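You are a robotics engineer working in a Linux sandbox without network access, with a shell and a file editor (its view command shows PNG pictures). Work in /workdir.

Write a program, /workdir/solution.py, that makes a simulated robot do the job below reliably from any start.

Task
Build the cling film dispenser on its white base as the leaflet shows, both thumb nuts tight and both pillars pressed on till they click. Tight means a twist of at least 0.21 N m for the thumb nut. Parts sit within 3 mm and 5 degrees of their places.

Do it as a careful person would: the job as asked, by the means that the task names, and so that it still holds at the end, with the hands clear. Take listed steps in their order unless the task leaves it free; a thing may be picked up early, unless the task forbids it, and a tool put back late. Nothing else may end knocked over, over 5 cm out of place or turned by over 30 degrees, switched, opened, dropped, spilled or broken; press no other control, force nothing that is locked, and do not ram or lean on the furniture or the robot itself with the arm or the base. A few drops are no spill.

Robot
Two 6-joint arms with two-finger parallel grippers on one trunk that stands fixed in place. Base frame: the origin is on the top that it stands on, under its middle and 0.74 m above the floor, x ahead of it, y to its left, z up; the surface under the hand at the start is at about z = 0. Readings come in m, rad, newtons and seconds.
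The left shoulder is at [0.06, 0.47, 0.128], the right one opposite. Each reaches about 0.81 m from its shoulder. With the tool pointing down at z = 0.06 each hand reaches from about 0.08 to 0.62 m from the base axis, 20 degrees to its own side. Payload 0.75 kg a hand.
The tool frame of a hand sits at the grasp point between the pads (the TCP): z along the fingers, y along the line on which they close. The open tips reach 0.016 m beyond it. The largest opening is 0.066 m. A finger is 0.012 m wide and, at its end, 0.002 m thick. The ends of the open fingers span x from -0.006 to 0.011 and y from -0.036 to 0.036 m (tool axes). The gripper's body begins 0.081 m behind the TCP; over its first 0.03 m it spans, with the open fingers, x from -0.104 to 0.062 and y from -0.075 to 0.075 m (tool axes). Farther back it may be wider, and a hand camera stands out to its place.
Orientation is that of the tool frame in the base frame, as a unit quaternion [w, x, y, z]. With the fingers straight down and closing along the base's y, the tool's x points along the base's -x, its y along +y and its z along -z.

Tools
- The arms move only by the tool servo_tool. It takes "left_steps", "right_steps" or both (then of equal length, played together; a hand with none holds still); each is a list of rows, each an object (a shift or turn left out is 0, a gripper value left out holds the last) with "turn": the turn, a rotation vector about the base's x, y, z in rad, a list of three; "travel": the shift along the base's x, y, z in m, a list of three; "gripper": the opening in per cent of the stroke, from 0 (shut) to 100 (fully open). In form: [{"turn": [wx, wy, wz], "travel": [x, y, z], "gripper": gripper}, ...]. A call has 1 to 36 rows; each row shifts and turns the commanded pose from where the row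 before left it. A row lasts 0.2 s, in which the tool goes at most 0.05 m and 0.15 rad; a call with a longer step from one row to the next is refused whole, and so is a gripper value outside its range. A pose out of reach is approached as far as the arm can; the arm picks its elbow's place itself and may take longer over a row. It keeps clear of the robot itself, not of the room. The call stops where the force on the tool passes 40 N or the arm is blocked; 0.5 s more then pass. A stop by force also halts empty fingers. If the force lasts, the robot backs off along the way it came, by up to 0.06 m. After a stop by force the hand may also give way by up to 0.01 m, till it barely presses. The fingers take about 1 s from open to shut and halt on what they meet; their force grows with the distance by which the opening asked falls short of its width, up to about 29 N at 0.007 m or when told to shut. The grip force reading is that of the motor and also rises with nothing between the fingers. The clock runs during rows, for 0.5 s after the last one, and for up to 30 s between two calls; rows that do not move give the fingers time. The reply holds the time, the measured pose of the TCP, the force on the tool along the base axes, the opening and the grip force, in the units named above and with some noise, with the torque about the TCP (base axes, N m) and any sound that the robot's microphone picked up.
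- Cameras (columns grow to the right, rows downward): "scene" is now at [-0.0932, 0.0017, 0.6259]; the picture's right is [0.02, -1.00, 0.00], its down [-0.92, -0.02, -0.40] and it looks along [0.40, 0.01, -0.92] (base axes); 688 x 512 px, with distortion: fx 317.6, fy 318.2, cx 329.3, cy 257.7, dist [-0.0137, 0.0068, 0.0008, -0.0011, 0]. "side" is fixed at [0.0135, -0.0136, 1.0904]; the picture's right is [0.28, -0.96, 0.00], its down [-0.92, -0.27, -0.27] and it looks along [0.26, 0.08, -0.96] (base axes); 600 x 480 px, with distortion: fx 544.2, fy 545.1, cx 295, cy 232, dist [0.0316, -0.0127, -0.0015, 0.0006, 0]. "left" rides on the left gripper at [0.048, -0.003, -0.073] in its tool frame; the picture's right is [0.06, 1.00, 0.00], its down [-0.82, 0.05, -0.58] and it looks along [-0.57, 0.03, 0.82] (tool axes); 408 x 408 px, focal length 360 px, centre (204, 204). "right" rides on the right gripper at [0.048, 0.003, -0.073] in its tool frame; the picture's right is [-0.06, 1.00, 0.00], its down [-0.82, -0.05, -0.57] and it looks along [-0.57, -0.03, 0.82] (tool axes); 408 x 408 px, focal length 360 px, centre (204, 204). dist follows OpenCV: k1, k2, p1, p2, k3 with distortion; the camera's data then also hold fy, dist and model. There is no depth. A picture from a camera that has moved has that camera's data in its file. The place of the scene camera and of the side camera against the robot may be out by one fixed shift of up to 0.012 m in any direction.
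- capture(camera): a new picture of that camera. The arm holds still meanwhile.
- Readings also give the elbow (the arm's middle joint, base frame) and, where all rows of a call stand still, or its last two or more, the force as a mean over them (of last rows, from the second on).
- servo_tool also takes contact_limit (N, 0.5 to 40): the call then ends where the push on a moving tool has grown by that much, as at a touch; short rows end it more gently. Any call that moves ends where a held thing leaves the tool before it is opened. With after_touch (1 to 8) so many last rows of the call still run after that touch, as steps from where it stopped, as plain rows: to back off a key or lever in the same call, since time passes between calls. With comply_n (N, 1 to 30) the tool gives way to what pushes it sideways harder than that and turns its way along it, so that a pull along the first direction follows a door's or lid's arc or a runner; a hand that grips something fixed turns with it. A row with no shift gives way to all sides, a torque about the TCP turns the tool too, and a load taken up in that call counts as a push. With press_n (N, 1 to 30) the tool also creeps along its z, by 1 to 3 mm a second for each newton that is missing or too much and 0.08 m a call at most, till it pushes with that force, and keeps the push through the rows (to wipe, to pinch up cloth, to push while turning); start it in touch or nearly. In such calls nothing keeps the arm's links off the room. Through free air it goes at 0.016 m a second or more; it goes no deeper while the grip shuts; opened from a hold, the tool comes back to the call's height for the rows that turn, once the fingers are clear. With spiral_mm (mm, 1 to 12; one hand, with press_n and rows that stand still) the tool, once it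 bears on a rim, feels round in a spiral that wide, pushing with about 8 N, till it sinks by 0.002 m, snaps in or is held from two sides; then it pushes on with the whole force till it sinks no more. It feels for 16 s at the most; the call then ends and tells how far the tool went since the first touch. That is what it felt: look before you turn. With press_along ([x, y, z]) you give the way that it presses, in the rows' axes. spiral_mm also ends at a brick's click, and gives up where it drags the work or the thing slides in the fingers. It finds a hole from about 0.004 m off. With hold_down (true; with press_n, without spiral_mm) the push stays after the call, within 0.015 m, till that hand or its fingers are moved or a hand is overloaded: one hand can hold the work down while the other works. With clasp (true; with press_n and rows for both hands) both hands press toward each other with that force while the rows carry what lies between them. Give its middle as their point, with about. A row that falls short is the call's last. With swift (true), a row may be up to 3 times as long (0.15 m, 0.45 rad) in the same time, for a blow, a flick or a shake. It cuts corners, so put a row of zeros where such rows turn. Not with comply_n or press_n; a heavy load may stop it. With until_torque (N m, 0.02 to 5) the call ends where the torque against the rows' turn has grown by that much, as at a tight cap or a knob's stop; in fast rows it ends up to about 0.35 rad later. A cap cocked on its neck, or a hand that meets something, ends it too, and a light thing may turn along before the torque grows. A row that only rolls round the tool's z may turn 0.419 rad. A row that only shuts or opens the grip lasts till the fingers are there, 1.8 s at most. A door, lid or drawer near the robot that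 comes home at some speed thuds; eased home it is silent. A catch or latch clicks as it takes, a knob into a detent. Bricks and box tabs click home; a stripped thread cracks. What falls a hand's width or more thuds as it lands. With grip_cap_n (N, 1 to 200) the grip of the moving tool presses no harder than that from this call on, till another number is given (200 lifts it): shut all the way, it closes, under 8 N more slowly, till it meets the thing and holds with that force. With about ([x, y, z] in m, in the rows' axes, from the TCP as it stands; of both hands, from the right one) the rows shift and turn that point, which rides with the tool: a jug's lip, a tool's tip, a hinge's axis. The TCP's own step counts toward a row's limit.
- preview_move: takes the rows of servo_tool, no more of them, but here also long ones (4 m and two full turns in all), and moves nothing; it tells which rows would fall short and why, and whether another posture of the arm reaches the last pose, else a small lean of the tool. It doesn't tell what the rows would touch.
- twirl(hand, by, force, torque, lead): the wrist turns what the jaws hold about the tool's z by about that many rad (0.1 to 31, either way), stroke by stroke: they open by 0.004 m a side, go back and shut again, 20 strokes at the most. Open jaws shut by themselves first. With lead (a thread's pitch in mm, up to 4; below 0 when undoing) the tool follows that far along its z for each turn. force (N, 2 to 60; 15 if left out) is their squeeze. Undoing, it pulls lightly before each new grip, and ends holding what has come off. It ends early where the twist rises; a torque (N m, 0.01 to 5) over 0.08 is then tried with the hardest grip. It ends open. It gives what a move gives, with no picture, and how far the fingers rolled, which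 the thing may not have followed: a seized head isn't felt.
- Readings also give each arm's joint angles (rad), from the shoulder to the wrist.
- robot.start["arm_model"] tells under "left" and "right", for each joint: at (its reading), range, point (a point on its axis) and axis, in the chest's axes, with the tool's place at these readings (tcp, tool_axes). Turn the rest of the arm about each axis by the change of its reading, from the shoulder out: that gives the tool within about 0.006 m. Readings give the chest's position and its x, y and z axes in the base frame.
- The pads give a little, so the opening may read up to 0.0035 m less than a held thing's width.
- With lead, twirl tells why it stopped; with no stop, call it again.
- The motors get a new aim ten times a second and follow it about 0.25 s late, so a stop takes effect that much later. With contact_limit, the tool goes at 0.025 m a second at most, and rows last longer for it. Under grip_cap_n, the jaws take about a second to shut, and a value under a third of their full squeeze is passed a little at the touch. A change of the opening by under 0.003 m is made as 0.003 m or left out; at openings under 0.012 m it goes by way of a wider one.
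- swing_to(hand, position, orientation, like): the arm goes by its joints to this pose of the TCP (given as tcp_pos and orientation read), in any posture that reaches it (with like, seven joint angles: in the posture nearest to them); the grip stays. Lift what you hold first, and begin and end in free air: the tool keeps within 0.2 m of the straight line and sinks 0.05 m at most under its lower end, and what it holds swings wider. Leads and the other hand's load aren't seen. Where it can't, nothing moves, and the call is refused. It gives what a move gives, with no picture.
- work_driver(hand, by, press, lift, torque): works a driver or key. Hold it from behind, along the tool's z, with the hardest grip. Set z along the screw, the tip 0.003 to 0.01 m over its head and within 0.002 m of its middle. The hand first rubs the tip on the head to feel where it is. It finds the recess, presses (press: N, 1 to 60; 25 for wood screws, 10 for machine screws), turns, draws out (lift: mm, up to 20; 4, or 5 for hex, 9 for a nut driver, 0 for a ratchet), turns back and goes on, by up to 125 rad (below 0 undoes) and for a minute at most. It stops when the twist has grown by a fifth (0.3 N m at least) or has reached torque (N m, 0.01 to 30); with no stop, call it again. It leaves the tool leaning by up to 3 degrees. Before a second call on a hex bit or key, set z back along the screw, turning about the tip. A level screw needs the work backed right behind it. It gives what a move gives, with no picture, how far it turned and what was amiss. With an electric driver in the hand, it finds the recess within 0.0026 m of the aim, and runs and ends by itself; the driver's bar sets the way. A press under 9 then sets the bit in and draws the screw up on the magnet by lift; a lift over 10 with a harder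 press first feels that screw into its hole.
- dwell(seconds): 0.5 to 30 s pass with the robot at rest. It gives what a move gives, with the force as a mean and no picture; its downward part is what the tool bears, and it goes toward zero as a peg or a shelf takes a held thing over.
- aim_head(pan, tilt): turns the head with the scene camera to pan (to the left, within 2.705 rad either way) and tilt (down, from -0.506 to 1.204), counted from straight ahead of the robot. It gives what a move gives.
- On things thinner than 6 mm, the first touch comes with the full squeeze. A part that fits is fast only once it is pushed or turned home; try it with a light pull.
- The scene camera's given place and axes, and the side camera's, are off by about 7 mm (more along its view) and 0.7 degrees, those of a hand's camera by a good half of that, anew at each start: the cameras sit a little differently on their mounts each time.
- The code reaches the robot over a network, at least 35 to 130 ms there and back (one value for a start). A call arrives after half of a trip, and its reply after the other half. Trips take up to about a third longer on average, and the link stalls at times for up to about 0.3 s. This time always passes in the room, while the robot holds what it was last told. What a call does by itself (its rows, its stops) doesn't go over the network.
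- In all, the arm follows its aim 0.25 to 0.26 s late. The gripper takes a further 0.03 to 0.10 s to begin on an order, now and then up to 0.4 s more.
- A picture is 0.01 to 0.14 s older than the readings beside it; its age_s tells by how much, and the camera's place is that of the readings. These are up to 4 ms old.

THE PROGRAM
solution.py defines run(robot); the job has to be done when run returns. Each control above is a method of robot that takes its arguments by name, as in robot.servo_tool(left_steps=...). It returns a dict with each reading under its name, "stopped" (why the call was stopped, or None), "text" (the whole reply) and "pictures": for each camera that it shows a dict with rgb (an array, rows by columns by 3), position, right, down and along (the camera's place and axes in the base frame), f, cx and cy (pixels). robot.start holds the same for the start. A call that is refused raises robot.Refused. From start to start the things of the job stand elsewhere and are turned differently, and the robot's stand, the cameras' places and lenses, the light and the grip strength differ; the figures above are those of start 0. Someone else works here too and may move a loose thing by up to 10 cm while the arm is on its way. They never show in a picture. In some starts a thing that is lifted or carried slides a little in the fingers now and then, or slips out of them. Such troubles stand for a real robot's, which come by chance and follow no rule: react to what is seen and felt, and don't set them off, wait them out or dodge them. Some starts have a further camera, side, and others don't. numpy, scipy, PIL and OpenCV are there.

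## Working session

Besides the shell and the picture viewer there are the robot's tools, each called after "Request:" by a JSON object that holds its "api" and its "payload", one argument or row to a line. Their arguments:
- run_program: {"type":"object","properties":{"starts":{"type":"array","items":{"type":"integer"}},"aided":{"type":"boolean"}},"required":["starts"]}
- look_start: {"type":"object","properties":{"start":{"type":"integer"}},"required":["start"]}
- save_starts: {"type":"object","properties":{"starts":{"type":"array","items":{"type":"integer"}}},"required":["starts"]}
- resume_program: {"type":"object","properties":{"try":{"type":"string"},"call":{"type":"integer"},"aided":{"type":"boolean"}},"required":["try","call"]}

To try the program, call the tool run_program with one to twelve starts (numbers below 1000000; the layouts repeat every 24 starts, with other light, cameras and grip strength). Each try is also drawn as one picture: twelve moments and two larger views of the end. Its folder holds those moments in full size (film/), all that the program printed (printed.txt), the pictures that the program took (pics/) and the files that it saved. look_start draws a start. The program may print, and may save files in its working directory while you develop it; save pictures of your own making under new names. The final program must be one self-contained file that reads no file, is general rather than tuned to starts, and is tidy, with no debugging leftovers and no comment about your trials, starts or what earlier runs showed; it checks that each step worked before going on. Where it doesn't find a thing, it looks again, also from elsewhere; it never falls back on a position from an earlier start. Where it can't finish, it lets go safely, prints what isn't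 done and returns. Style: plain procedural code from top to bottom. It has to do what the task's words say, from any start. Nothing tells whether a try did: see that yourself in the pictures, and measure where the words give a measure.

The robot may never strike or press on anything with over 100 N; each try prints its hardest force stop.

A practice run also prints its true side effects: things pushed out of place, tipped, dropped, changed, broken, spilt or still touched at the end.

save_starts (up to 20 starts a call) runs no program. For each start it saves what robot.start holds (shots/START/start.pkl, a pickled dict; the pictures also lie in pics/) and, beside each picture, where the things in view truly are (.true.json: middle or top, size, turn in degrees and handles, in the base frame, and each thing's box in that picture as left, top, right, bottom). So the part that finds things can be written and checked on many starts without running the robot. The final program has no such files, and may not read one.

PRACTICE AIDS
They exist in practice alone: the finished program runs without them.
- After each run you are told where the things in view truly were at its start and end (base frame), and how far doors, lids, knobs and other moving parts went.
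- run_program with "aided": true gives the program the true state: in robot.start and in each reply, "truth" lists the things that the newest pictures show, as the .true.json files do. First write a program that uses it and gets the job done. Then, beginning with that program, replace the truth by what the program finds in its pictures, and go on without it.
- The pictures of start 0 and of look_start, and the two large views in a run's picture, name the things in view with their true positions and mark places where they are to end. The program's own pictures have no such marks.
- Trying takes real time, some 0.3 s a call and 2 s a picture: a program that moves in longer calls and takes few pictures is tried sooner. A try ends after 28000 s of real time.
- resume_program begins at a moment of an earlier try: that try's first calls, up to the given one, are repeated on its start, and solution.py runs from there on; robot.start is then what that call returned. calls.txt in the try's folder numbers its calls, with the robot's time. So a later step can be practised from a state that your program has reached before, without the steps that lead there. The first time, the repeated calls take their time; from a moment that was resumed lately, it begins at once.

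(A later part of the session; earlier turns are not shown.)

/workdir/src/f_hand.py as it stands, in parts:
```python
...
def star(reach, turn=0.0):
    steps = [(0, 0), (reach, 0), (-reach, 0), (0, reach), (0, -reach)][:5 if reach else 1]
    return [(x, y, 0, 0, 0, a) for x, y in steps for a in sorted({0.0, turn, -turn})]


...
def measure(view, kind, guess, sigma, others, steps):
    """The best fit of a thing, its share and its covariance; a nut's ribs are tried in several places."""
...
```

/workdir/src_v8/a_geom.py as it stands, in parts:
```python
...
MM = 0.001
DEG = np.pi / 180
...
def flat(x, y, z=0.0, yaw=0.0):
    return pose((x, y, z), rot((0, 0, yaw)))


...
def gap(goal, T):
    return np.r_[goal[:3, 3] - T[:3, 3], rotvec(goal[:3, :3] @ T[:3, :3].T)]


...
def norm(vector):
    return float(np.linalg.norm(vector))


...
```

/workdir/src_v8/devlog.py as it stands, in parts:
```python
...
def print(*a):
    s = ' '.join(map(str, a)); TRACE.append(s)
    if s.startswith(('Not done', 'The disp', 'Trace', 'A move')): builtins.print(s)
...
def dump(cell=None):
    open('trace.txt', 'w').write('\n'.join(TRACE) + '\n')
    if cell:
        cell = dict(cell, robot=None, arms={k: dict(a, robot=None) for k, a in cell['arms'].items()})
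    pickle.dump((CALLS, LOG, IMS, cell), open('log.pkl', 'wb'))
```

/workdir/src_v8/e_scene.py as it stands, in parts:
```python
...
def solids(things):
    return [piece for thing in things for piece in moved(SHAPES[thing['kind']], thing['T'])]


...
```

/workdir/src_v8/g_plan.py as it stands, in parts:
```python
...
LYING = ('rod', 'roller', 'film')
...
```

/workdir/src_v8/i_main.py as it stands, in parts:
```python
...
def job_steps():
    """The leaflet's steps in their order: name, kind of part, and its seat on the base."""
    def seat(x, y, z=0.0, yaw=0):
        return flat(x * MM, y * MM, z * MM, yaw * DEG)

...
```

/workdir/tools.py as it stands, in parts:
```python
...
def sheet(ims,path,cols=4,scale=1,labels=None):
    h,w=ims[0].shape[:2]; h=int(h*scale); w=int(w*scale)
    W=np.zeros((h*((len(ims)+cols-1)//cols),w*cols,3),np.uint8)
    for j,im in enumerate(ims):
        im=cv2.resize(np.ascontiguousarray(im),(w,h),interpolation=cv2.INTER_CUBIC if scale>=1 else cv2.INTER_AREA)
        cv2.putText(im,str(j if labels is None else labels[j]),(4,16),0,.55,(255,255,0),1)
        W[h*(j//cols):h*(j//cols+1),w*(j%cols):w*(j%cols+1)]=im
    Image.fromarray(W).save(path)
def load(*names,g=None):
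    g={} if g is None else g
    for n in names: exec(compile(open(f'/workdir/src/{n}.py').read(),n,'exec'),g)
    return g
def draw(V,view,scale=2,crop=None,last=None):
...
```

Request:
{"api": "run_program", "payload": {
  "starts": [107,109,112,114,2,4]
}}

```text
start 107: the program ran to its end; ended at 903 s after 410 calls; force stops 0; side effects: none; picture: runs/030_start107/film.png
truly, at the start (base frame, m): side bracket middle [0.377, -0.198, 0.039], turned 73.0 degrees; side bracket middle [0.457, -0.356, 0.039], turned -99.0 degrees; cup ring middle [0.258, -0.388, 0.018], turned -76.0 degrees; roller middle [0.347, 0.35, 0.026], turned -73.0 degrees; guide rod middle [0.294, 0.334, 0.026], turned -73.0 degrees; roller middle [0.406, 0.368, 0.026], turned -73.0 degrees; guide rod middle [0.459, 0.385, 0.026], turned -73.0 degrees; narrow film roll middle [0.528, 0.406, 0.037], turned -73.0 degrees; thumb nut middle [0.093, -0.068, 0.01], turned -110.0 degrees; pillar middle [0.243, -0.167, 0.029], turned -87.0 degrees; thumb nut middle [0.1, -0.211, 0.01], turned -91.0 degrees; pillar middle [0.149, -0.173, 0.029], turned -123.0 degrees; leaflet middle [0.574, -0.035, 0.133], turned -92.0 degrees; roller rack middle [0.416, 0.372, 0.016], turned -73.0 degrees; ring stand middle [0.258, -0.388, 0.007], turned -76.0 degrees
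truly, at the end (base frame, m): side bracket middle [0.365, -0.074, 0.049], turned -90.0 degrees; side bracket middle [0.366, 0.174, 0.049], turned 90.0 degrees; cup ring middle [0.258, -0.388, 0.018], turned -76.0 degrees; roller middle [0.387, 0.052, 0.077], turned -90.0 degrees; guide rod middle [0.294, 0.334, 0.026], turned -73.0 degrees; roller middle [0.344, 0.053, 0.077], turned -90.0 degrees; guide rod middle [0.459, 0.385, 0.026], turned -73.0 degrees; narrow film roll middle [0.528, 0.406, 0.037], turned -73.0 degrees; thumb nut middle [0.093, -0.068, 0.01], turned -110.0 degrees; pillar middle [0.243, -0.167, 0.029], turned -87.0 degrees; thumb nut middle [0.1, -0.211, 0.01], turned -91.0 degrees; pillar middle [0.149, -0.173, 0.029], turned -123.0 degrees; ring stand middle [0.258, -0.388, 0.007], turned -76.0 degrees; roller rack middle [0.416, 0.372, 0.016], turned -73.0 degrees
Not done: near roller, far rod, near rod, film roll

start 109: the program ran to its end; ended at 663 s after 348 calls; force stops 0; side effects: none; picture: runs/030_start109/film.png
truly, at the start (base frame, m): side bracket middle [0.369, -0.222, 0.039], turned 83.0 degrees; side bracket middle [0.419, -0.334, 0.039], turned -95.0 degrees; cup ring middle [0.229, -0.366, 0.018], turned -86.0 degrees; roller middle [0.311, 0.418, 0.026], turned -117.0 degrees; guide rod middle [0.262, 0.443, 0.026], turned -117.0 degrees; roller middle [0.367, 0.39, 0.026], turned -117.0 degrees; guide rod middle [0.416, 0.365, 0.026], turned -117.0 degrees; narrow film roll middle [0.48, 0.332, 0.037], turned -117.0 degrees; thumb nut middle [0.156, -0.188, 0.01], turned -84.0 degrees; pillar middle [0.256, -0.169, 0.029], turned -105.0 degrees; thumb nut middle [0.195, -0.243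, 0.01], turned -100.0 degrees; pillar middle [0.143, -0.114, 0.029], turned -95.0 degrees; leaflet middle [0.559, 0.001, 0.133], turned -90.0 degrees; roller rack middle [0.376, 0.385, 0.016], turned -117.0 degrees; ring stand middle [0.229, -0.366, 0.007], turned -86.0 degrees
truly, at the end (base frame, m): side bracket middle [0.366, 0.173, 0.049], turned 90.0 degrees; side bracket middle [0.366, -0.073, 0.049], turned -90.0 degrees; cup ring middle [0.229, -0.366, 0.018], turned -86.0 degrees; roller middle [0.388, 0.05, 0.077], turned 90.0 degrees; guide rod middle [0.313, 0.051, 0.077], turned 90.0 degrees; roller middle [0.345, 0.051, 0.077], turned 90.0 degrees; guide rod middle [0.419, 0.049, 0.077], turned 90.0 degrees; narrow film roll middle [0.366, 0.051, 0.113], turned 90.0 degrees; thumb nut middle [0.156, -0.188, 0.01], turned -84.0 degrees; pillar middle [0.256, -0.169, 0.029], turned -105.0 degrees; thumb nut middle [0.195, -0.243, 0.01], turned -100.0 degrees; pillar middle [0.143, -0.114, 0.029], turned -95.0 degrees; ring stand middle [0.229, -0.366, 0.007], turned -86.0 degrees; roller rack middle [0.379, 0.384, 0.016], turned -117.0 degrees
The dispenser is built.

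start 112: the program ran to its end; ended at 1159 s after 636 calls; force stops 0; side effects: none; picture: runs/030_start112/film.png
truly, at the start (base frame, m): side bracket middle [0.378, -0.329, 0.039], turned 70.0 degrees; side bracket middle [0.411, -0.479, 0.039], turned -80.0 degrees; cup ring middle [0.25, -0.507, 0.018], turned -104.0 degrees; roller middle [0.214, 0.266, 0.026], turned -75.0 degrees; guide rod middle [0.161, 0.251, 0.026], turned -75.0 degrees; roller middle [0.273, 0.282, 0.026], turned -75.0 degrees; guide rod middle [0.326, 0.297, 0.026], turned -75.0 degrees; narrow film roll middle [0.396, 0.316, 0.037], turned -75.0 degrees; thumb nut middle [0.082, -0.178, 0.01], turned -88.0 degrees; pillar middle [0.252, -0.271, 0.029], turned -85.0 degrees; thumb nut middle [0.089, -0.285, 0.01], turned -58.0 degrees; pillar middle [0.135, -0.308, 0.029], turned -91.0 degrees; roller rack middle [0.284, 0.285, 0.016], turned -75.0 degrees; leaflet middle [0.574, -0.12, 0.133], turned -88.0 degrees; ring stand middle [0.25, -0.507, 0.007], turned -104.0 degrees
truly, at the end (base frame, m): side bracket middle [0.365, 0.074, 0.049], turned 90.0 degrees; side bracket middle [0.365, -0.173, 0.049], turned -89.0 degrees; cup ring middle [0.25, -0.507, 0.018], turned -104.0 degrees; roller middle [0.386, -0.047, 0.077], turned -90.0 degrees; guide rod middle [0.164, 0.251, 0.026], turned -74.0 degrees; roller middle [0.277, 0.279, 0.026], turned -74.0 degrees; guide rod middle [0.329, 0.297, 0.026], turned -74.0 degrees; narrow film roll middle [0.399, 0.317, 0.037], turned -74.0 degrees; thumb nut middle [0.082, -0.178, 0.01], turned -88.0 degrees; pillar middle [0.252, -0.271, 0.029], turned -85.0 degrees; thumb nut middle [0.089,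 -0.285, 0.01], turned -58.0 degrees; pillar middle [0.135, -0.308, 0.029], turned -91.0 degrees; ring stand middle [0.25, -0.507, 0.007], turned -104.0 degrees; roller rack middle [0.287, 0.285, 0.016], turned -74.0 degrees
Not done: far roller, near roller, far rod, near rod, film roll

start 114: the program ran to its end; ended at 656 s after 330 calls; force stops 0; side effects: none; picture: runs/030_start114/film.png
truly, at the start (base frame, m): side bracket middle [0.376, -0.301, 0.039], turned 98.0 degrees; side bracket middle [0.456, -0.41, 0.039], turned -78.0 degrees; cup ring middle [0.293, -0.504, 0.018], turned -92.0 degrees; roller middle [0.245, 0.297, 0.026], turned -81.0 degrees; guide rod middle [0.19, 0.288, 0.026], turned -81.0 degrees; roller middle [0.306, 0.306, 0.026], turned -81.0 degrees; guide rod middle [0.36, 0.314, 0.026], turned -81.0 degrees; narrow film roll middle [0.432, 0.325, 0.037], turned -81.0 degrees; thumb nut middle [0.061, -0.137, 0.01], turned -63.0 degrees; pillar middle [0.271, -0.264, 0.029], turned -67.0 degrees; thumb nut middle [0.192, -0.327, 0.01], turned -102.0 degrees; pillar middle [0.258, -0.349, 0.029], turned -63.0 degrees; leaflet middle [0.584, -0.095, 0.133], turned -89.0 degrees; roller rack middle [0.317, 0.308, 0.016], turned -81.0 degrees; ring stand middle [0.293, -0.504, 0.007], turned -92.0 degrees
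truly, at the end (base frame, m): side bracket middle [0.366, 0.073, 0.049], turned 90.0 degrees; side bracket middle [0.366, -0.173, 0.049], turned -91.0 degrees; cup ring middle [0.293, -0.504, 0.018], turned -92.0 degrees; roller middle [0.388, -0.052, 0.077], turned -90.0 degrees; guide rod middle [0.313, -0.049, 0.077], turned -90.0 degrees; roller middle [0.345, -0.05, 0.077], turned -90.0 degrees; guide rod middle [0.419, -0.05, 0.077], turned -90.0 degrees; narrow film roll middle [0.366, -0.05, 0.113], turned -90.0 degrees; thumb nut middle [0.061, -0.137, 0.01], turned -63.0 degrees; pillar middle [0.271, -0.264, 0.029], turned -67.0 degrees; thumb nut middle [0.192, -0.327, 0.01], turned -102.0 degrees; pillar middle [0.258, -0.349, 0.029], turned -63.0 degrees; ring stand middle [0.293, -0.504, 0.007], turned -92.0 degrees; roller rack middle [0.318, 0.308, 0.016], turned -81.0 degrees
The dispenser is built.

start 2: the program ran to its end; ended at 858 s after 420 calls; force stops 0; side effects: none; picture: runs/030_start2/film.png
truly, at the start (base frame, m): side bracket middle [0.367, -0.219, 0.039], turned 84.0 degrees; side bracket middle [0.45, -0.358, 0.039], turned -116.0 degrees; cup ring middle [0.263, -0.381, 0.018], turned -74.0 degrees; roller middle [0.377, 0.391, 0.026], turned -107.0 degrees; guide rod middle [0.325, 0.407, 0.026], turned -107.0 degrees; roller middle [0.437, 0.374, 0.026], turned -107.0 degrees; guide rod middle [0.489, 0.358, 0.026], turned -107.0 degrees; narrow film roll middle [0.559, 0.337, 0.037], turned -107.0 degrees; thumb nut middle [0.084, -0.125, 0.01], turned -76.0 degrees; pillar middle [0.154, -0.154, 0.029], turned -122.0 degrees; thumb nut middle [0.181, -0.21, 0.01], turned -82.0 degrees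; pillar middle [0.244, -0.234, 0.029], turned -107.0 degrees; roller rack middle [0.447, 0.37, 0.016], turned -107.0 degrees; leaflet middle [0.571, -0.043, 0.133], turned -92.0 degrees; ring stand middle [0.263, -0.381, 0.007], turned -74.0 degrees
truly, at the end (base frame, m): side bracket middle [0.366, 0.173, 0.049], turned 91.0 degrees; side bracket middle [0.367, -0.073, 0.049], turned -90.0 degrees; cup ring middle [0.263, -0.381, 0.018], turned -74.0 degrees; roller middle [0.388, 0.049, 0.077], turned 90.0 degrees; guide rod middle [0.314, 0.049, 0.077], turned 90.0 degrees; roller middle [0.345, 0.049, 0.077], turned 90.0 degrees; guide rod middle [0.419, 0.05, 0.077], turned 90.0 degrees; narrow film roll middle [0.366, 0.052, 0.113], turned 90.0 degrees; thumb nut middle [0.084, -0.125, 0.01], turned -76.0 degrees; pillar middle [0.154, -0.154, 0.029], turned -122.0 degrees; thumb nut middle [0.181, -0.21, 0.01], turned -82.0 degrees; pillar middle [0.244, -0.234, 0.029], turned -107.0 degrees; ring stand middle [0.263, -0.381, 0.007], turned -74.0 degrees; roller rack middle [0.446, 0.371, 0.016], turned -107.0 degrees
The dispenser is built.

start 4: the program ran to its end; ended at 688 s after 347 calls; force stops 0; side effects: none; picture: runs/030_start4/film.png
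truly, at the start (base frame, m): side bracket middle [0.364, -0.228, 0.039], turned 96.0 degrees; side bracket middle [0.462, -0.338, 0.039], turned -107.0 degrees; cup ring middle [0.303, -0.388, 0.018], turned -88.0 degrees; roller middle [0.252, 0.415, 0.026], turned -105.0 degrees; guide rod middle [0.198, 0.429, 0.026], turned -105.0 degrees; roller middle [0.311, 0.399, 0.026], turned -105.0 degrees; guide rod middle [0.365, 0.385, 0.026], turned -105.0 degrees; narrow film roll middle [0.435, 0.367, 0.037], turned -105.0 degrees; thumb nut middle [0.093, -0.066, 0.01], turned -120.0 degrees; pillar middle [0.295, -0.15, 0.029], turned -75.0 degrees; thumb nut middle [0.092, -0.206, 0.01], turned -111.0 degrees; pillar middle [0.243, -0.218, 0.029], turned -87.0 degrees; leaflet middle [0.574, 0.006, 0.133], turned -88.0 degrees; roller rack middle [0.322, 0.396, 0.016], turned -105.0 degrees; ring stand middle [0.303, -0.388, 0.007], turned -88.0 degrees
truly, at the end (base frame, m): side bracket middle [0.366, 0.172, 0.049], turned 90.0 degrees; side bracket middle [0.366, -0.074, 0.049], turned -90.0 degrees; cup ring middle [0.303, -0.388, 0.018], turned -88.0 degrees; roller middle [0.345, 0.049, 0.077], turned -90.0 degrees; guide rod middle [0.313, 0.049, 0.077], turned -90.0 degrees; roller middle [0.387, 0.049, 0.077], turned -90.0 degrees; guide rod middle [0.419, 0.048, 0.077], turned -90.0 degrees; narrow film roll middle [0.366, 0.049, 0.113], turned -90.0 degrees; thumb nut middle [0.093, -0.066, 0.01], turned -120.0 degrees; pillar middle [0.295, -0.15, 0.029], turned -75.0 degrees; thumb nut middle [0.092, -0.206, 0.01], turned -111.0 degrees; pillar middle [0.243, -0.218, 0.029], turned -87.0 degrees; ring stand middle [0.303, -0.388, 0.007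], turned -88.0 degrees; roller rack middle [0.324, 0.396, 0.016], turned -105.0 degrees
The dispenser is built.
```

```bash
cd /workdir && grep -v -E "^   lower|^  base|fit_held" runs/030_start107/trace.txt | sed -n '22,110p' | cut -c1-170; echo ======; grep -v -E "^   lower|^  base|fit_held" runs/030_start112/trace.txt | sed -n '20,120p' | cut -c1-170
```

```text
   roll [ 0.   -0.97 -0.15] [-0.16  0.02 -0.11] 0.0057 78
   roll [ 0.77  0.15 -0.22] [-0.19  0.13  0.07] 0.0057 79
   roll [-0.22  0.74 -0.14] [0.06 0.3  0.18] 0.0158 80
   roll [-0.63  0.18  0.45] [ 0.04 -0.08 -0.07] 0.0278 81
   roll [0.29 0.4  1.02] [-0.1  -0.24  0.03] 0.0398 82
NOT BUILT relay 85
survey rin(271,-406,104;0.1) bra(379,-243,-16;0.1) pil(157,-191,0;0.3) pil(252,-184,0;0.3) nut(100,-86,1;0.0) nut(109,-229,0;0.1) rod(460,372,108;0.0) rod(296,317,107;0.2
carry left bracket cost 0.2  lean 0.0 q [0.93 0.4  1.5  0.01 1.25 0.89] [0.81 0.37 1.54 0.01 1.23 0.77] 86
  locate bracket 0.99 [ 1.09  6.57 -0.06] [0.03 0.11 0.09] sd [0.2  0.12 0.29]
  locate bracket 1.00 [-0.02  0.67 -0.08] [0.1  0.1  0.18] sd [0.19 0.11 0.29]
  gripped bracket w 5.5 [ 0.02 -0.26  1.49] [-0.29 -0.21 -0.01]
SLID 100
SLID 100
CARRY FAILED taken holding 100
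   >> 100 servo_tool ['stopped in row 5 (left hand): the held thing left the tool; the commanded pose is now the measured one']
STOPPED stopped in row 5 (left hand): the held thing left the tool; the commanded pose is now the measured one
   options [(1.35, 0.2, 0), (1.92, 0.08, 90), (1.33, 0.19, 75), (0.95, 0.26, 58)]
  look over bracket [0.34 0.09] [(array([350.82,  12.52,  12.9 ]), 45, np.True_, 0.08)] 116
NOT BUILT  117
survey rin(271,-406,104;0.1) bra(379,-243,-16;0.1) pil(251,-184,0;0.3) pil(157,-191,0;0.3) nut(109,-229,0;0.0) nut(100,-86,2;0.0) rod(460,372,108;0.1) rod(296,317,107;0.2
carry left bracket cost 5.9 relay lean 0.0 q [ 0.99  0.66  1.1   0.01  1.39 -1.41] [ 0.99  0.56  1.27  0.01  1.32 -0.62] 118
  locate bracket 0.92 [-1.15  0.33 -0.07] [ 0.19  0.11 -0.03] sd [0.28 0.25 0.32]
  gripped bracket w 5.7 [-0.73 -0.6  -1.42] [ 0.04 -0.23  0.07]
  at bottom True [ 0.05 -0.47 -0.57] [-0.16 -0.15 -0.16]
   roll [-1.05 -0.13 -0.05] [-0.08 -0.05 -0.16] 0.0057 135
   roll [-0.72  0.02 -0.17] [ 0.01 -0.23 -0.1 ] 0.0057 136
   roll [ 0.36  0.63 -0.05] [ 0.15 -0.1   0.02] 0.0057 137
   roll [1.15 0.37 0.52] [ 0.17 -0.15  0.24] 0.0158 138
   roll [-0.11 -1.34  1.04] [-0.22 -0.12  0.02] 0.0278 139
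   roll [-0.02  0.12  0.76] [ 0.17 -0.21  0.19] 0.0398 140
NOT BUILT relay 143
survey rin(271,-406,104;0.1) bra(379,-243,-16;0.1) pil(157,-191,0;0.3) pil(251,-184,0;0.3) nut(109,-229,0;0.0) nut(100,-87,0;0.1) rod(460,370,108;0.1) rod(296,317,108;0.2
carry left bracket cost 0.9  lean 0.0 q [ 1.    0.54  1.27  0.01  1.34 -0.61] [ 0.81  0.37  1.54  0.01  1.23 -2.37] 144
  locate bracket 1.00 [-6.85  0.35  0.02] [-0.01  0.34  0.18] sd [0.1  0.17 0.29]
  locate bracket 0.98 [ 0.48 -0.1   0.  ] [-0.01 -0.01  0.05] sd [0.1  0.17 0.29]
  gripped bracket w 5.5 [ 0.16  0.1  -0.77] [ 0.15  0.02 -0.02]
  at bottom True [-0.74  0.56 -0.2 ] [ 0.03  0.31 -0.16]
  level 0.97 loose 0.99 [-0.57  0.61 -0.6 ]
  seated bracket 0.97 [-0.33  0.47  0.01] [ 0.09  0.02 -0.18]
Done: left side bracket
survey rin(271,-406,104;0.1) bra(379,-243,-16;0.1) pil(251,-184,0;0.3) pil(157,-191,0;0.3) nut(100,-87,0;0.0) nut(109,-229,0;0.1) rod(460,371,108;0.1) rod(296,317,107;0.2
carry right bracket cost 1.3  lean 0.0 q [ 0.64  0.24  1.79  0.03  1.16 -2.17] [0.92 0.67 1.05 0.03 1.47 0.94] 173
  locate bracket 1.00 [0.28 1.47 0.14] [0.08 0.05 0.16] sd [0.15 0.1  0.27]
  gripped bracket w 5.5 [ 0.02 -0.07  0.3 ] [ 0.24  0.09 -0.1 ]
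  at bottom True [-1.37  0.03  0.87] [ 0.08  0.23 -0.07]
  level 0.95 loose 0.95 [-0.8  -0.24  0.5 ]
  seated bracket 0.95 [-0.65 -0.34  0.08] [-0.11  0.    0.12]
Done: right side bracket
survey rin(271,-406,104;0.1) pil(157,-191,0;0.3) pil(251,-184,0;0.3) nut(109,-229,0;0.0) nut(100,-86,2;0.0) rod(460,371,108;0.1) rod(296,317,108;0.2) fil(533,397,113;0.2)
carry left roller cost 0.5  lean 0.0 q [ 0.39  0.06  2.2   0.01  0.89 -0.92] [ 0.96  0.59  1.18 -0.14  1.27 -0.61] 211
  locate roller 1.00 [ 1.87 -0.71  0.03] [-0.02 -0.03 -0.33] sd [0.16 0.38 0.32]
  locate roller 1.00 [-0.21  0.05 -0.04] [0.09 0.05 0.12] sd [0.13 0.37 0.24]
  gripped roller w 23.0 [-0.19 -0.41 -0.58] [ 0.22  0.24 -0.34]
INJECT bias 2.81376936492606
SLID 233
  at bottom True [ 0.41 -0.08 -0.58] [ 0.38 -0.31  0.09]
  level 1.00 loose 1.00 [ 0.17  0.71 -0.86]
  seated roller 1.00 [ 0.11  2.   -0.05] [ 0.06 -0.    0.17]
Done: far roller
survey rin(271,-406,104;0.1) pil(157,-192,0;0.3) pil(251,-184,0;0.3) nut(109,-229,0;0.0) nut(100,-87,0;0.1) rod(460,372,108;0.1) rod(296,317,107;0.2) fil(536,399,109;0.2)
carry left roller cost 0.6  lean 0.0 q [ 0.28  0.2   2.    0.01  0.95 -1.02] [ 1.03  0.51  1.33 -0.15  1.23 -0.53] 251
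  locate roller 1.00 [ 1.45 -1.    0.03] [-0.02 -0.03 -0.58] sd [0.16 0.39 0.32]
  locate roller 1.00 [-0.61  0.13 -0.25] [ 0.28  0.1  -0.06] sd [0.13 0.37 0.25]
  gripped roller w 23.0 [0.49 0.25 0.41] [-0.13 -0.27 -0.24]
INJECT bias 3.624128216436565
  at bottom True [-0.94  0.69  0.46] [ 1.12 -0.31  0.11]
  level 1.00 loose 1.00 [-0.31  0.65 -1.23]
  seated roller 1.00 [-0.38  2.46 -0.06] [ 0.07 -0.   -0.47]
  level 0.00 loose 0.00 [0. 0. 0.]
  seated roller 0.00 [0. 0. 0.] [0. 0. 0.]
NOT BUILT  281
survey rin(271,-406,104;0.1) pil(157,-191,0;0.3) pil(251,-184,0;0.3) nut(100,-86,1;0.0) nut(109,-229,0;0.1) rod(460,371,108;0.0) rod(296,317,108;0.2) fil(536,399,109;0.2)
carry left roller cost 1.6  lean 0.0 q [ 1.03  0.5   1.34 -0.15  1.22 -0.54] [ 1.03  0.51  1.33 -0.15  1.23 -0.53] 282
  locate roller 0.00 [0. 0. 0.] [0. 0. 0.] sd [8.   8.   0.35]
CARRY FAILED   284
  level 1.00 loose 1.00 [-0.35  0.83 -1.08]
  seated roller 1.00 [-0.39  2.27 -0.06] [ 0.06  0.   -0.22]
  level 0.00 loose 0.00 [0. 0. 0.]
  seated roller 0.00 [0. 0. 0.] [0. 0. 0.]
FELL IN True [-0.39  2.27 -0.06]
  level 0.00 loose 0.00 [0. 0. 0.]
  seated roller 0.00 [0. 0. 0.] [0. 0. 0.]
  level 0.00 loose 0.00 [0. 0. 0.]
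  seated roller 0.00 [0. 0. 0.] [0. 0. 0.]
NOT BUILT  294
survey rin(271,-406,104;0.1) pil(157,-191,0;0.3) pil(251,-184,0;0.3) nut(109,-229,0;0.0) nut(100,-86,1;0.0) rod(460,372,108;0.0) rod(296,317,108;0.2) fil(536,399,109;0.2)
carry left roller cost 2.7  lean 10.0 q [ 0.    0.83  0.94 -0.01  1.13 -0.76] [ 0.99  0.41  1.5  -0.05  1.   -0.61] 299
  locate roller 0.00 [-0.23 -0.27 -0.  ] [ 0.    0.   -0.24] sd [7.   6.59 0.35]
CARRY FAILED   301
======
survey rin(245,-506,75;0.1) pil(132,-306,0;0.3) pil(249,-271,0;0.3) nut(86,-282,0;0.2) nut(80,-176,0;0.2) rod(331,298,105;0.0) rod(165,252,105;0.0) fil(401,316,105;0.1) r
carry left roller cost 3.8  lean 20.0 q [ 0.76 -0.27  2.62  0.39  0.53 -0.81] [ 0.98  0.71  1.01  0.08  1.05 -0.61] 90
  locate roller 1.00 [ 2.28 -1.06 -0.02] [-0.01 -0.01  0.01] sd [0.14 0.38 0.32]
  locate roller 1.00 [-0.35  0.04 -0.38] [ 0.31  0.04 -0.02] sd [0.12 0.42 0.25]
  gripped roller w 23.0 [ 0.53 -0.3   0.32] [-0.11 -0.39  0.09]
INJECT bias -2.868371148939633
SLID 112
  at bottom True [ 0.82 -0.83 -0.77] [-0.54 -0.29 -0.18]
  level 1.00 loose 1.00 [ 0.58 -1.48  0.66]
  seated roller 1.00 [ 0.54 -2.55  0.07] [-0.08 -0.    0.36]
  level 1.00 loose 1.00 [ 0.61 -1.52  0.6 ]
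  seated roller 1.00 [ 0.6  -2.39  0.05] [-0.06  0.    0.28]
NOT BUILT  129
survey rin(245,-506,75;0.1) pil(132,-306,0;0.3) pil(249,-271,0;0.3) nut(86,-282,0;0.2) nut(80,-176,0;0.2) rod(332,297,104;0.0) rod(166,252,105;0.1) fil(402,317,105;0.1) r
carry right roller cost 0.7  lean 0.0 q [ 0.9   0.66  1.06  0.04  1.41 -0.67] [ 0.96  0.58  1.2  -0.11  1.25 -0.56] 130
FALLEN
  locate roller 0.72 [16.59 -2.29  2.98] [-0.16  0.   -0.46] sd [2.41 7.29 9.45]
CARRY FAILED   132
  level 1.00 loose 1.00 [ 0.42 -0.85 -1.3 ]
  seated roller 1.00 [ 0.41 -2.81 -0.07] [-0.08  0.   -0.5 ]
  level 0.00 loose 0.00 [0. 0. 0.]
  seated roller 0.00 [0. 0. 0.] [0. 0. 0.]
FELL IN True [ 0.41 -2.81 -0.07]
  level 0.00 loose 0.00 [0. 0. 0.]
  seated roller 0.00 [0. 0. 0.] [0. 0. 0.]
  level 0.00 loose 0.00 [0. 0. 0.]
  seated roller 0.00 [0. 0. 0.] [0. 0. 0.]
NOT BUILT  141
survey rin(246,-506,75;0.1) pil(249,-271,0;0.3) pil(132,-306,0;0.3) nut(86,-282,0;0.2) nut(80,-176,0;0.2) rod(332,297,104;0.0) rod(166,252,105;0.1) fil(402,317,105;0.1) r
carry right roller cost 3.2  lean 10.0 q [ 0.79  0.73  1.11  0.17  1.16 -0.81] [ 0.86  0.56  1.24  0.16  1.19 -0.74] 142
  locate roller 0.85 [-11.85   0.14  -0.  ] [ 0.    0.   -0.34] sd [0.14 8.   0.35]
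CARRY FAILED   144
NOT BUILT  147
survey rin(245,-506,75;0.1) pil(249,-271,0;0.3) pil(132,-306,0;0.3) nut(86,-282,0;0.2) nut(80,-176,0;0.2) rod(332,297,104;0.0) rod(166,252,105;0.1) fil(402,317,105;0.1) r
carry right roller cost 3.7  lean 0.0 q [ 0.84  0.85  0.88  0.04  1.39 -0.72] [ 0.96  0.58  1.2  -0.11  1.25 -0.56] 148
  locate roller 0.84 [-12.03   0.16  -0.  ] [ 0.    0.   -0.38] sd [0.14 7.99 0.35]
CARRY FAILED   150
NOT BUILT  153
survey rin(245,-506,75;0.1) pil(132,-306,0;0.3) pil(249,-271,0;0.3) nut(86,-282,0;0.2) nut(80,-176,0;0.2) rod(332,297,104;0.0) rod(166,252,105;0.1) fil(402,317,105;0.1) r
carry left roller cost 3.9  lean 10.0 q [ 0.62 -0.09  2.39  0.19  0.73 -0.78] [ 1.07  0.76  0.92 -0.22  1.17 -0.44] 160
  locate roller 1.00 [ 1.4  -1.52 -0.1 ] [0.06 0.02 0.11] sd [0.14 0.39 0.32]
  locate roller 1.00 [-0.21 -0.07 -0.21] [ 0.05 -0.02 -0.02] sd [0.12 0.4  0.25]
  gripped roller w 23.0 [ 0.6  -0.46 -0.62] [0.14 0.01 0.04]
INJECT bias -4.046324595465815
CARRY FAILED taken holding 218
NOT BUILT  232
survey rin(245,-506,75;0.1) pil(132,-306,0;0.3) pil(249,-271,0;0.3) nut(86,-282,0;0.2) nut(80,-176,0;0.2) rod(333,297,104;0.0) rod(167,252,105;0.1) fil(403,317,105;0.1) r
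carry left roller cost 3.9  lean 20.0 q [ 0.52 -0.14  2.5   0.48  0.6  -1.1 ] [ 0.98  0.71  1.01  0.08  1.05 -0.61] 240
  locate roller 1.00 [ 1.48 -1.67 -0.11] [ 0.07  0.03 -0.24] sd [0.15 0.39 0.32]
  locate roller 1.00 [-0.65  0.03 -0.43] [ 0.32  0.05 -0.06] sd [0.12 0.42 0.24]
  gripped roller w 23.0 [0.45 0.17 0.32] [-0.1   0.05 -0.  ]
CARRY FAILED taken holding 300
NOT BUILT  315
survey rin(245,-506,75;0.1) pil(250,-271,0;0.3) pil(132,-306,0;0.3) nut(80,-176,0;0.1) nut(86,-282,0;0.2) rod(333,298,104;0.0) rod(167,253,105;0.1) fil(404,318,106;0.1) r
carry left roller cost 4.2  lean 20.0 q [ 0.52 -0.14  2.49  0.48  0.6  -1.1 ] [ 1.03  0.64  1.16 -0.12  0.88 -0.51] 323
  locate roller 1.00 [ 1.64 -1.85 -0.07] [ 0.04  0.01 -0.18] sd [0.14 0.38 0.32]
  locate roller 1.00 [-0.65 -0.01 -0.41] [ 0.33  0.05 -0.11] sd [0.12 0.41 0.25]
  gripped roller w 22.7 [-0.27  0.2  -0.55] [ 0.01 -0.04 -0.18]
CARRY FAILED taken holding 382
NOT BUILT  396
survey rin(246,-506,75;0.1) pil(250,-271,0;0.3) pil(132,-306,0;0.3) nut(86,-282,0;0.1) nut(80,-176,0;0.2) rod(333,298,104;0.0) rod(167,252,105;0.1) fil(403,317,105;0.1) r
carry left roller cost 5.4  lean 10.0 q [ 0.62 -0.08  2.39  0.19  0.73 -0.76] [ 1.07  0.76  0.92 -0.22  1.17 -0.44] 404
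  locate roller 1.00 [ 1.43 -1.6  -0.11] [ 0.06  0.02 -0.22] sd [0.14 0.39 0.32]
  locate roller 1.00 [-0.43  0.04 -0.24] [ 0.19  0.04 -0.1 ] sd [0.12 0.4  0.25]
  gripped roller w 23.0 [-0.5   0.33 -0.42] [0.1  0.24 0.03]
CARRY FAILED taken holding 463
NOT BUILT  478
survey rin(246,-506,75;0.1) pil(249,-271,0;0.3) pil(132,-306,0;0.3) nut(86,-282,0;0.2) nut(80,-176,0;0.2) rod(334,296,104;0.0) rod(168,251,105;0.1) fil(406,318,108;0.1) r
carry left roller cost 5.4  lean 20.0 q [ 0.53 -0.13  2.48  0.47  0.6  -1.09] [ 0.98  0.71  1.01  0.08  1.05 -0.61] 486
  locate roller 1.00 [ 1.46 -1.87 -0.09] [ 0.05  0.02 -0.31] sd [0.14 0.39 0.32]
  locate roller 1.00 [-0.68  0.08 -0.54] [0.47 0.07 0.01] sd [0.12 0.42 0.25]
  gripped roller w 23.0 [-0.02  0.18  0.04] [-0.03 -0.08 -0.08]
CARRY FAILED taken holding 548
NOT BUILT  562
survey rin(245,-506,75;0.1) pil(250,-271,0;0.3) pil(132,-306,0;0.3) nut(80,-176,0;0.2) nut(86,-282,0;0.2) rod(334,297,104;0.0) rod(168,251,105;0.1) fil(406,318,107;0.1) r
carry left roller cost 5.7  lean 20.0 q [ 0.53 -0.13  2.48  0.47  0.6  -1.09] [ 1.03  0.64  1.16 -0.12  0.88 -0.51] 570
  locate roller 0.99 [ 1.71 -1.95 -0.07] [ 0.04  0.01 -0.16] sd [0.15 0.39 0.32]
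  locate roller 1.00 [-0.99 -0.02 -0.54] [ 0.43  0.07 -0.09] sd [0.12 0.42 0.24]
  gripped roller w 22.7 [-0.28 -0.37 -0.3 ] [0.05 0.16 0.22]
CARRY FAILED taken holding 623
NOT BUILT  637
Not done: far roller, near roller, far rod, near rod, film roll
```

```bash
cd /workdir && cat > an47.py <<'EOF'
from tools import *
import re
V=load('devlog','a_geom','b_shapes','c_vision','d_arm','e_scene','f_hand','g_plan','h_work','i_main'); globals().update({k:v for k,v in V.items() if k not in('print','run','truth')})
np.set_printoptions(linewidth=200,suppress=True,precision=2)
TR={'029_start103':(-1,-1,-1,1,0),'029_start104':(0,-2,0,1,-1),'029_start105':(0,-1,-1,1,-1),'029_start106':(0,0,0,1,-1),'029_start107':(0,0,0,1,0),'029_start108':(0,1,1,1,-1),
'029_start109':(0,-1,None,0,0),'029_start110':(0,-1,2,-1,-1),'029_start111':(-1,0,-1,-1,0),'029_start112':(-1,1,1,0,-2),'029_start113':(0,0,0,0,-1),'029_start114':(0,-2,0,1,-2),
'030_start109':(0,1,-1,1,1),'030_start114':(-2,0,0,1,0),'030_start2':(-1,-1,0,-1,2),'030_start4':(-1,-1,-2,-1,-1),'030_start107':(2,3,None,None,None)}
out=[]
for run,tr in TR.items():
    C,L,I,cell=pickle.load(open(f'runs/{run}/log.pkl','rb'))
    steps=job_steps()[7:]; seats=[cell['base']@s[2] for s in steps]
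    last={}
    for n,x in enumerate(I):
        if x[1].startswith('seated') and x[1].split()[1] in LYING and I[n-1][1].startswith('held'):
            T=I[n-1][2]['last'][-1]; k=int(np.argmin([norm(gap(T,s)[:3]) for s in seats])); last[k]=n
    for k,n in sorted(last.items()):
        if tr[k] is None: continue
        kind=steps[k][1]; held=I[n-2][2]; T=held['last'][-1]; seat=seats[k]
        if seat[:3,0]@T[:3,0]<0: seat=seat@flat(0,0,0,np.pi)
        others=solids([t for t in cell['things'] if (t.get('built') or t['kind']=='leaflet') and not any(norm(gap(t['T'],s)[:3])<1e-3 for s in seats[k:])])
        res=[]
        for view in (held,I[n][2]):
            view=dict(view,rgb=np.float32(view['rgb']))
            sigma=np.diag([2*MM,2*MM,0.3*MM,.28*DEG,.28*DEG,2*DEG])**2
            U,share,sp=measure(view,kind,seat,sigma,others,star(0))
            res+=[gap(U,seat)[1]*1000,share]
        out.append((k,tr[k],gap(T,seat)[1]*1000,*res,gap(T,seat)[2]*1000)); print(run,steps[k][0],np.array(out[-1][1:]))
out=np.array(out); pickle.dump(out,open('v/an47.pkl','wb'))
for name,ks in (('roller',(0,1)),('rod',(2,3)),('film',(4,))):
    o=out[np.isin(out[:,0],ks)]
    print(name,len(o),[ '%s %.2f+-%.2f'%(l,(o[:,c]-o[:,1]).mean(),(o[:,c]-o[:,1]).std()) for l,c in (('chain',2),('level held',3),('seated',5))], 'share min',o[:,4].min())
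EOF
python an47.py
```

```text
029_start103 far roller [-1.   -0.63 -1.11  0.97 -1.92  1.    0.37]
029_start103 near roller [-1.   -0.87 -1.39  0.97 -1.96  1.    0.57]
029_start103 far rod [-1.   -0.63  0.66  0.93 -0.65  1.   -0.68]
029_start103 near rod [ 1.    0.32  0.78  0.96 -0.12  1.    0.06]
029_start103 film roll [ 0.    0.26 -0.14  0.97 -1.62  1.    0.47]
029_start104 far roller [ 0.    0.8   1.03  1.    0.04  1.   -0.35]
029_start104 near roller [-2.   -1.27 -1.14  1.   -1.66  1.   -0.05]
029_start104 far rod [ 0.    0.03  1.53  0.96  0.49  1.   -0.82]
029_start104 near rod [ 1.    1.24  1.74  0.97  0.97  1.   -0.16]
029_start104 film roll [-1.    0.64  0.15  1.   -1.17  1.   -0.22]
029_start105 far roller [ 0.    0.16  0.16  1.   -0.15  1.   -0.35]
029_start105 near roller [-1.   -1.06 -1.33  1.   -1.83  1.   -0.19]
029_start105 far rod [-1.   -0.55  0.44  0.96 -0.46  0.98 -0.31]
029_start105 near rod [1.   1.23 1.5  0.95 0.6  1.   0.25]
029_start105 film roll [-1.   -0.76 -0.63  0.95 -1.82  1.    0.23]
029_start106 far roller [ 0.   -0.17 -0.5   0.97  0.1   1.    0.19]
029_start106 near roller [ 0.   -0.09 -0.25  1.   -0.53  1.   -0.07]
029_start106 far rod [ 0.    0.32  0.87  0.98 -0.73  1.    0.11]
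029_start106 near rod [1.   1.06 1.41 0.97 0.84 0.99 0.28]
029_start106 film roll [-1.   -0.44 -0.01  0.98 -1.4   1.   -0.44]
029_start107 far roller [ 0.    0.02  0.34  0.97  0.38  1.   -0.79]
029_start107 near roller [ 0.    0.06  0.23  0.97  0.34  1.   -0.61]
029_start107 far rod [ 0.    0.1   0.97  0.96  0.39  1.   -0.18]
029_start107 near rod [ 1.    0.86  1.56  0.96  0.96  1.   -0.05]
029_start107 film roll [ 0.    0.44 -0.14  0.98 -1.07  1.   -0.16]
029_start108 far roller [ 0.   -0.08  0.46  1.    1.04  1.   -0.88]
029_start108 near roller [ 1.    0.59  1.48  1.    1.66  1.   -1.07]
029_start108 far rod [ 1.    0.63  2.29  0.96  1.71  1.   -0.87]
029_start108 near rod [ 1.    0.96  1.84  0.96  1.37  0.99 -0.14]
029_start108 film roll [-1.   -0.8  -0.9   0.98 -1.43  1.   -0.96]
029_start109 far roller [ 0.   -0.52 -0.1   0.97  0.24  1.   -0.59]
029_start109 near roller [-1.   -1.12 -0.6   0.94 -0.68  1.   -0.7 ]
029_start109 near rod [ 0.    0.25  0.71  0.96 -0.29  1.    0.5 ]
029_start109 film roll [ 0.    0.14  0.03  0.98  0.18  1.   -1.46]
029_start110 far roller [ 0.   -0.44 -0.27  0.97 -0.71  1.   -0.39]
029_start110 near roller [-1.   -0.9  -0.79  1.   -0.89  1.   -0.43]
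029_start110 far rod [ 2.   -0.19  1.76  1.    1.47  0.99 -1.11]
029_start110 near rod [-1.   -0.31  0.97  0.95 -0.69  1.   -0.45]
029_start110 film roll [-1.   -0.85 -0.37  0.92 -1.69  1.   -0.3 ]
029_start111 far roller [-1.   -0.59 -0.68  1.   -1.27  1.   -0.25]
029_start111 near roller [ 0.   -0.83 -0.86  0.95 -0.72  1.   -0.11]
029_start111 far rod [-1.   -0.52 -0.05  0.95 -0.55  1.    0.19]
029_start111 near rod [-1.   -0.85 -0.79  0.97 -1.42  1.    0.52]
029_start111 film roll [ 0.   -0.32 -0.41  1.   -0.77  0.99 -0.98]
029_start112 far roller [-1.   -0.86 -1.1   0.99 -0.11  1.    0.5 ]
029_start112 near roller [ 1.    1.04  0.9   1.    0.74  1.   -0.58]
029_start112 far rod [ 1.   -0.25  2.07  0.92  1.86  0.97 -1.04]
029_start112 near rod [0.   0.74 0.53 0.97 0.51 1.   0.16]
029_start112 film roll [-2.   -0.86  0.83  1.   -1.52  1.   -0.9 ]
029_start113 far roller [ 0.   -0.75  0.18  0.98  0.08  1.   -0.79]
029_start113 near roller [ 0.   -0.27 -0.29  1.   -0.07  1.    0.25]
029_start113 far rod [ 0.   -0.9   1.53  0.92  1.05  1.   -0.95]
029_start113 near rod [ 0.   -0.59 -0.59  0.96  0.26  1.    0.6 ]
029_start113 film roll [-1.   -0.73 -0.37  0.99 -0.23  0.99 -0.87]
029_start114 far roller [ 0.    0.59  1.29  0.99  1.32  1.   -0.96]
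029_start114 near roller [-2.   -0.9  -0.64  1.   -1.74  1.   -0.61]
029_start114 far rod [ 0.    0.9   1.65  0.94  1.17  0.99 -1.51]
029_start114 near rod [1.   1.05 1.38 0.95 1.   1.   0.07]
029_start114 film roll [-2.   -1.05 -1.54  0.99 -2.08  0.99 -0.65]
030_start109 far roller [ 0.   -1.28  1.72  0.92  0.26  1.   -0.86]
030_start109 near roller [1.   0.71 2.15 1.   1.67 1.   0.44]
030_start109 far rod [-1.   -2.07  1.46  0.94  0.77  0.99 -0.9 ]
030_start109 near rod [ 1.    1.15  1.74  0.95 -0.3   1.    0.19]
030_start109 film roll [ 1.    0.85  0.01  0.96  0.96  1.   -0.12]
030_start114 far roller [-2.   -0.42 -1.8   0.99 -1.9   1.   -0.92]
030_start114 near roller [ 0.    0.17  0.46  0.98  0.22  1.   -0.42]
030_start114 far rod [ 0.    3.7   1.71  0.94  1.73  1.   -0.49]
030_start114 near rod [ 1.   -0.91  1.6   0.94  0.3   1.    0.17]
030_start114 film roll [ 0.    0.04 -0.33  0.99 -0.28  1.   -0.52]
030_start2 far roller [-1.   -1.    0.52  1.    0.47  1.    0.11]
030_start2 near roller [-1.   -0.18 -0.36  0.96 -0.92  1.    0.03]
030_start2 far rod [ 0.    1.24  2.58  0.95  0.69  0.99 -0.48]
030_start2 near rod [-1.   -0.78  0.15  0.97 -0.88  1.    0.21]
030_start2 film roll [ 2.    0.82  0.04  0.94  0.6   1.   -0.55]
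030_start4 far roller [-1.    0.5  -0.8   1.   -0.53  1.    0.4 ]
030_start4 near roller [-1.   -0.31 -0.64  0.98  0.61  1.    1.33]
030_start4 far rod [-2.   -0.23  0.44  0.96 -1.04  0.98 -1.28]
030_start4 near rod [-1.    1.83  0.22  0.98 -0.5   1.    0.35]
030_start4 film roll [-1.   -1.12 -0.24  0.87 -0.58  1.   -0.54]
030_start107 far roller [ 2.   -0.09  1.7   0.98  1.99  1.   -0.58]
030_start107 near roller [3.   0.69 2.75 1.   2.45 1.   0.46]
roller 34 ['chain -0.01+-0.81', 'level held 0.29+-0.61', 'seated 0.15+-0.63'] share min 0.918918918918919
rod 31 ['chain 0.19+-1.15', 'level held 1.02+-0.76', 'seated 0.24+-0.72'] share min 0.9166666666666666
film 16 ['chain 0.27+-0.62', 'level held 0.25+-1.01', 'seated -0.37+-0.65'] share min 0.8695652173913043
```

```bash
cd /workdir && python - <<'EOF'
from tools import *
V=load('a_geom','c_vision')
ims=[];lab=[]
for run,a,b in (('030_start107',270,290),('030_start112',120,146)):
    C,L,I,cell=pickle.load(open(f'runs/{run}/log.pkl','rb'))
    sel=[x for x in I if a<=x[0]<=b and x[1].startswith(('seated','locate'))][:4]
    ims+=[draw(V,x[2],1) for x in sel]; lab+=[f'{x[0]} {x[1]}' for x in sel]
sheet(ims,'v/a.png',cols=4,scale=1.0,labels=lab)
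EOF
```

```text
(no output)
```

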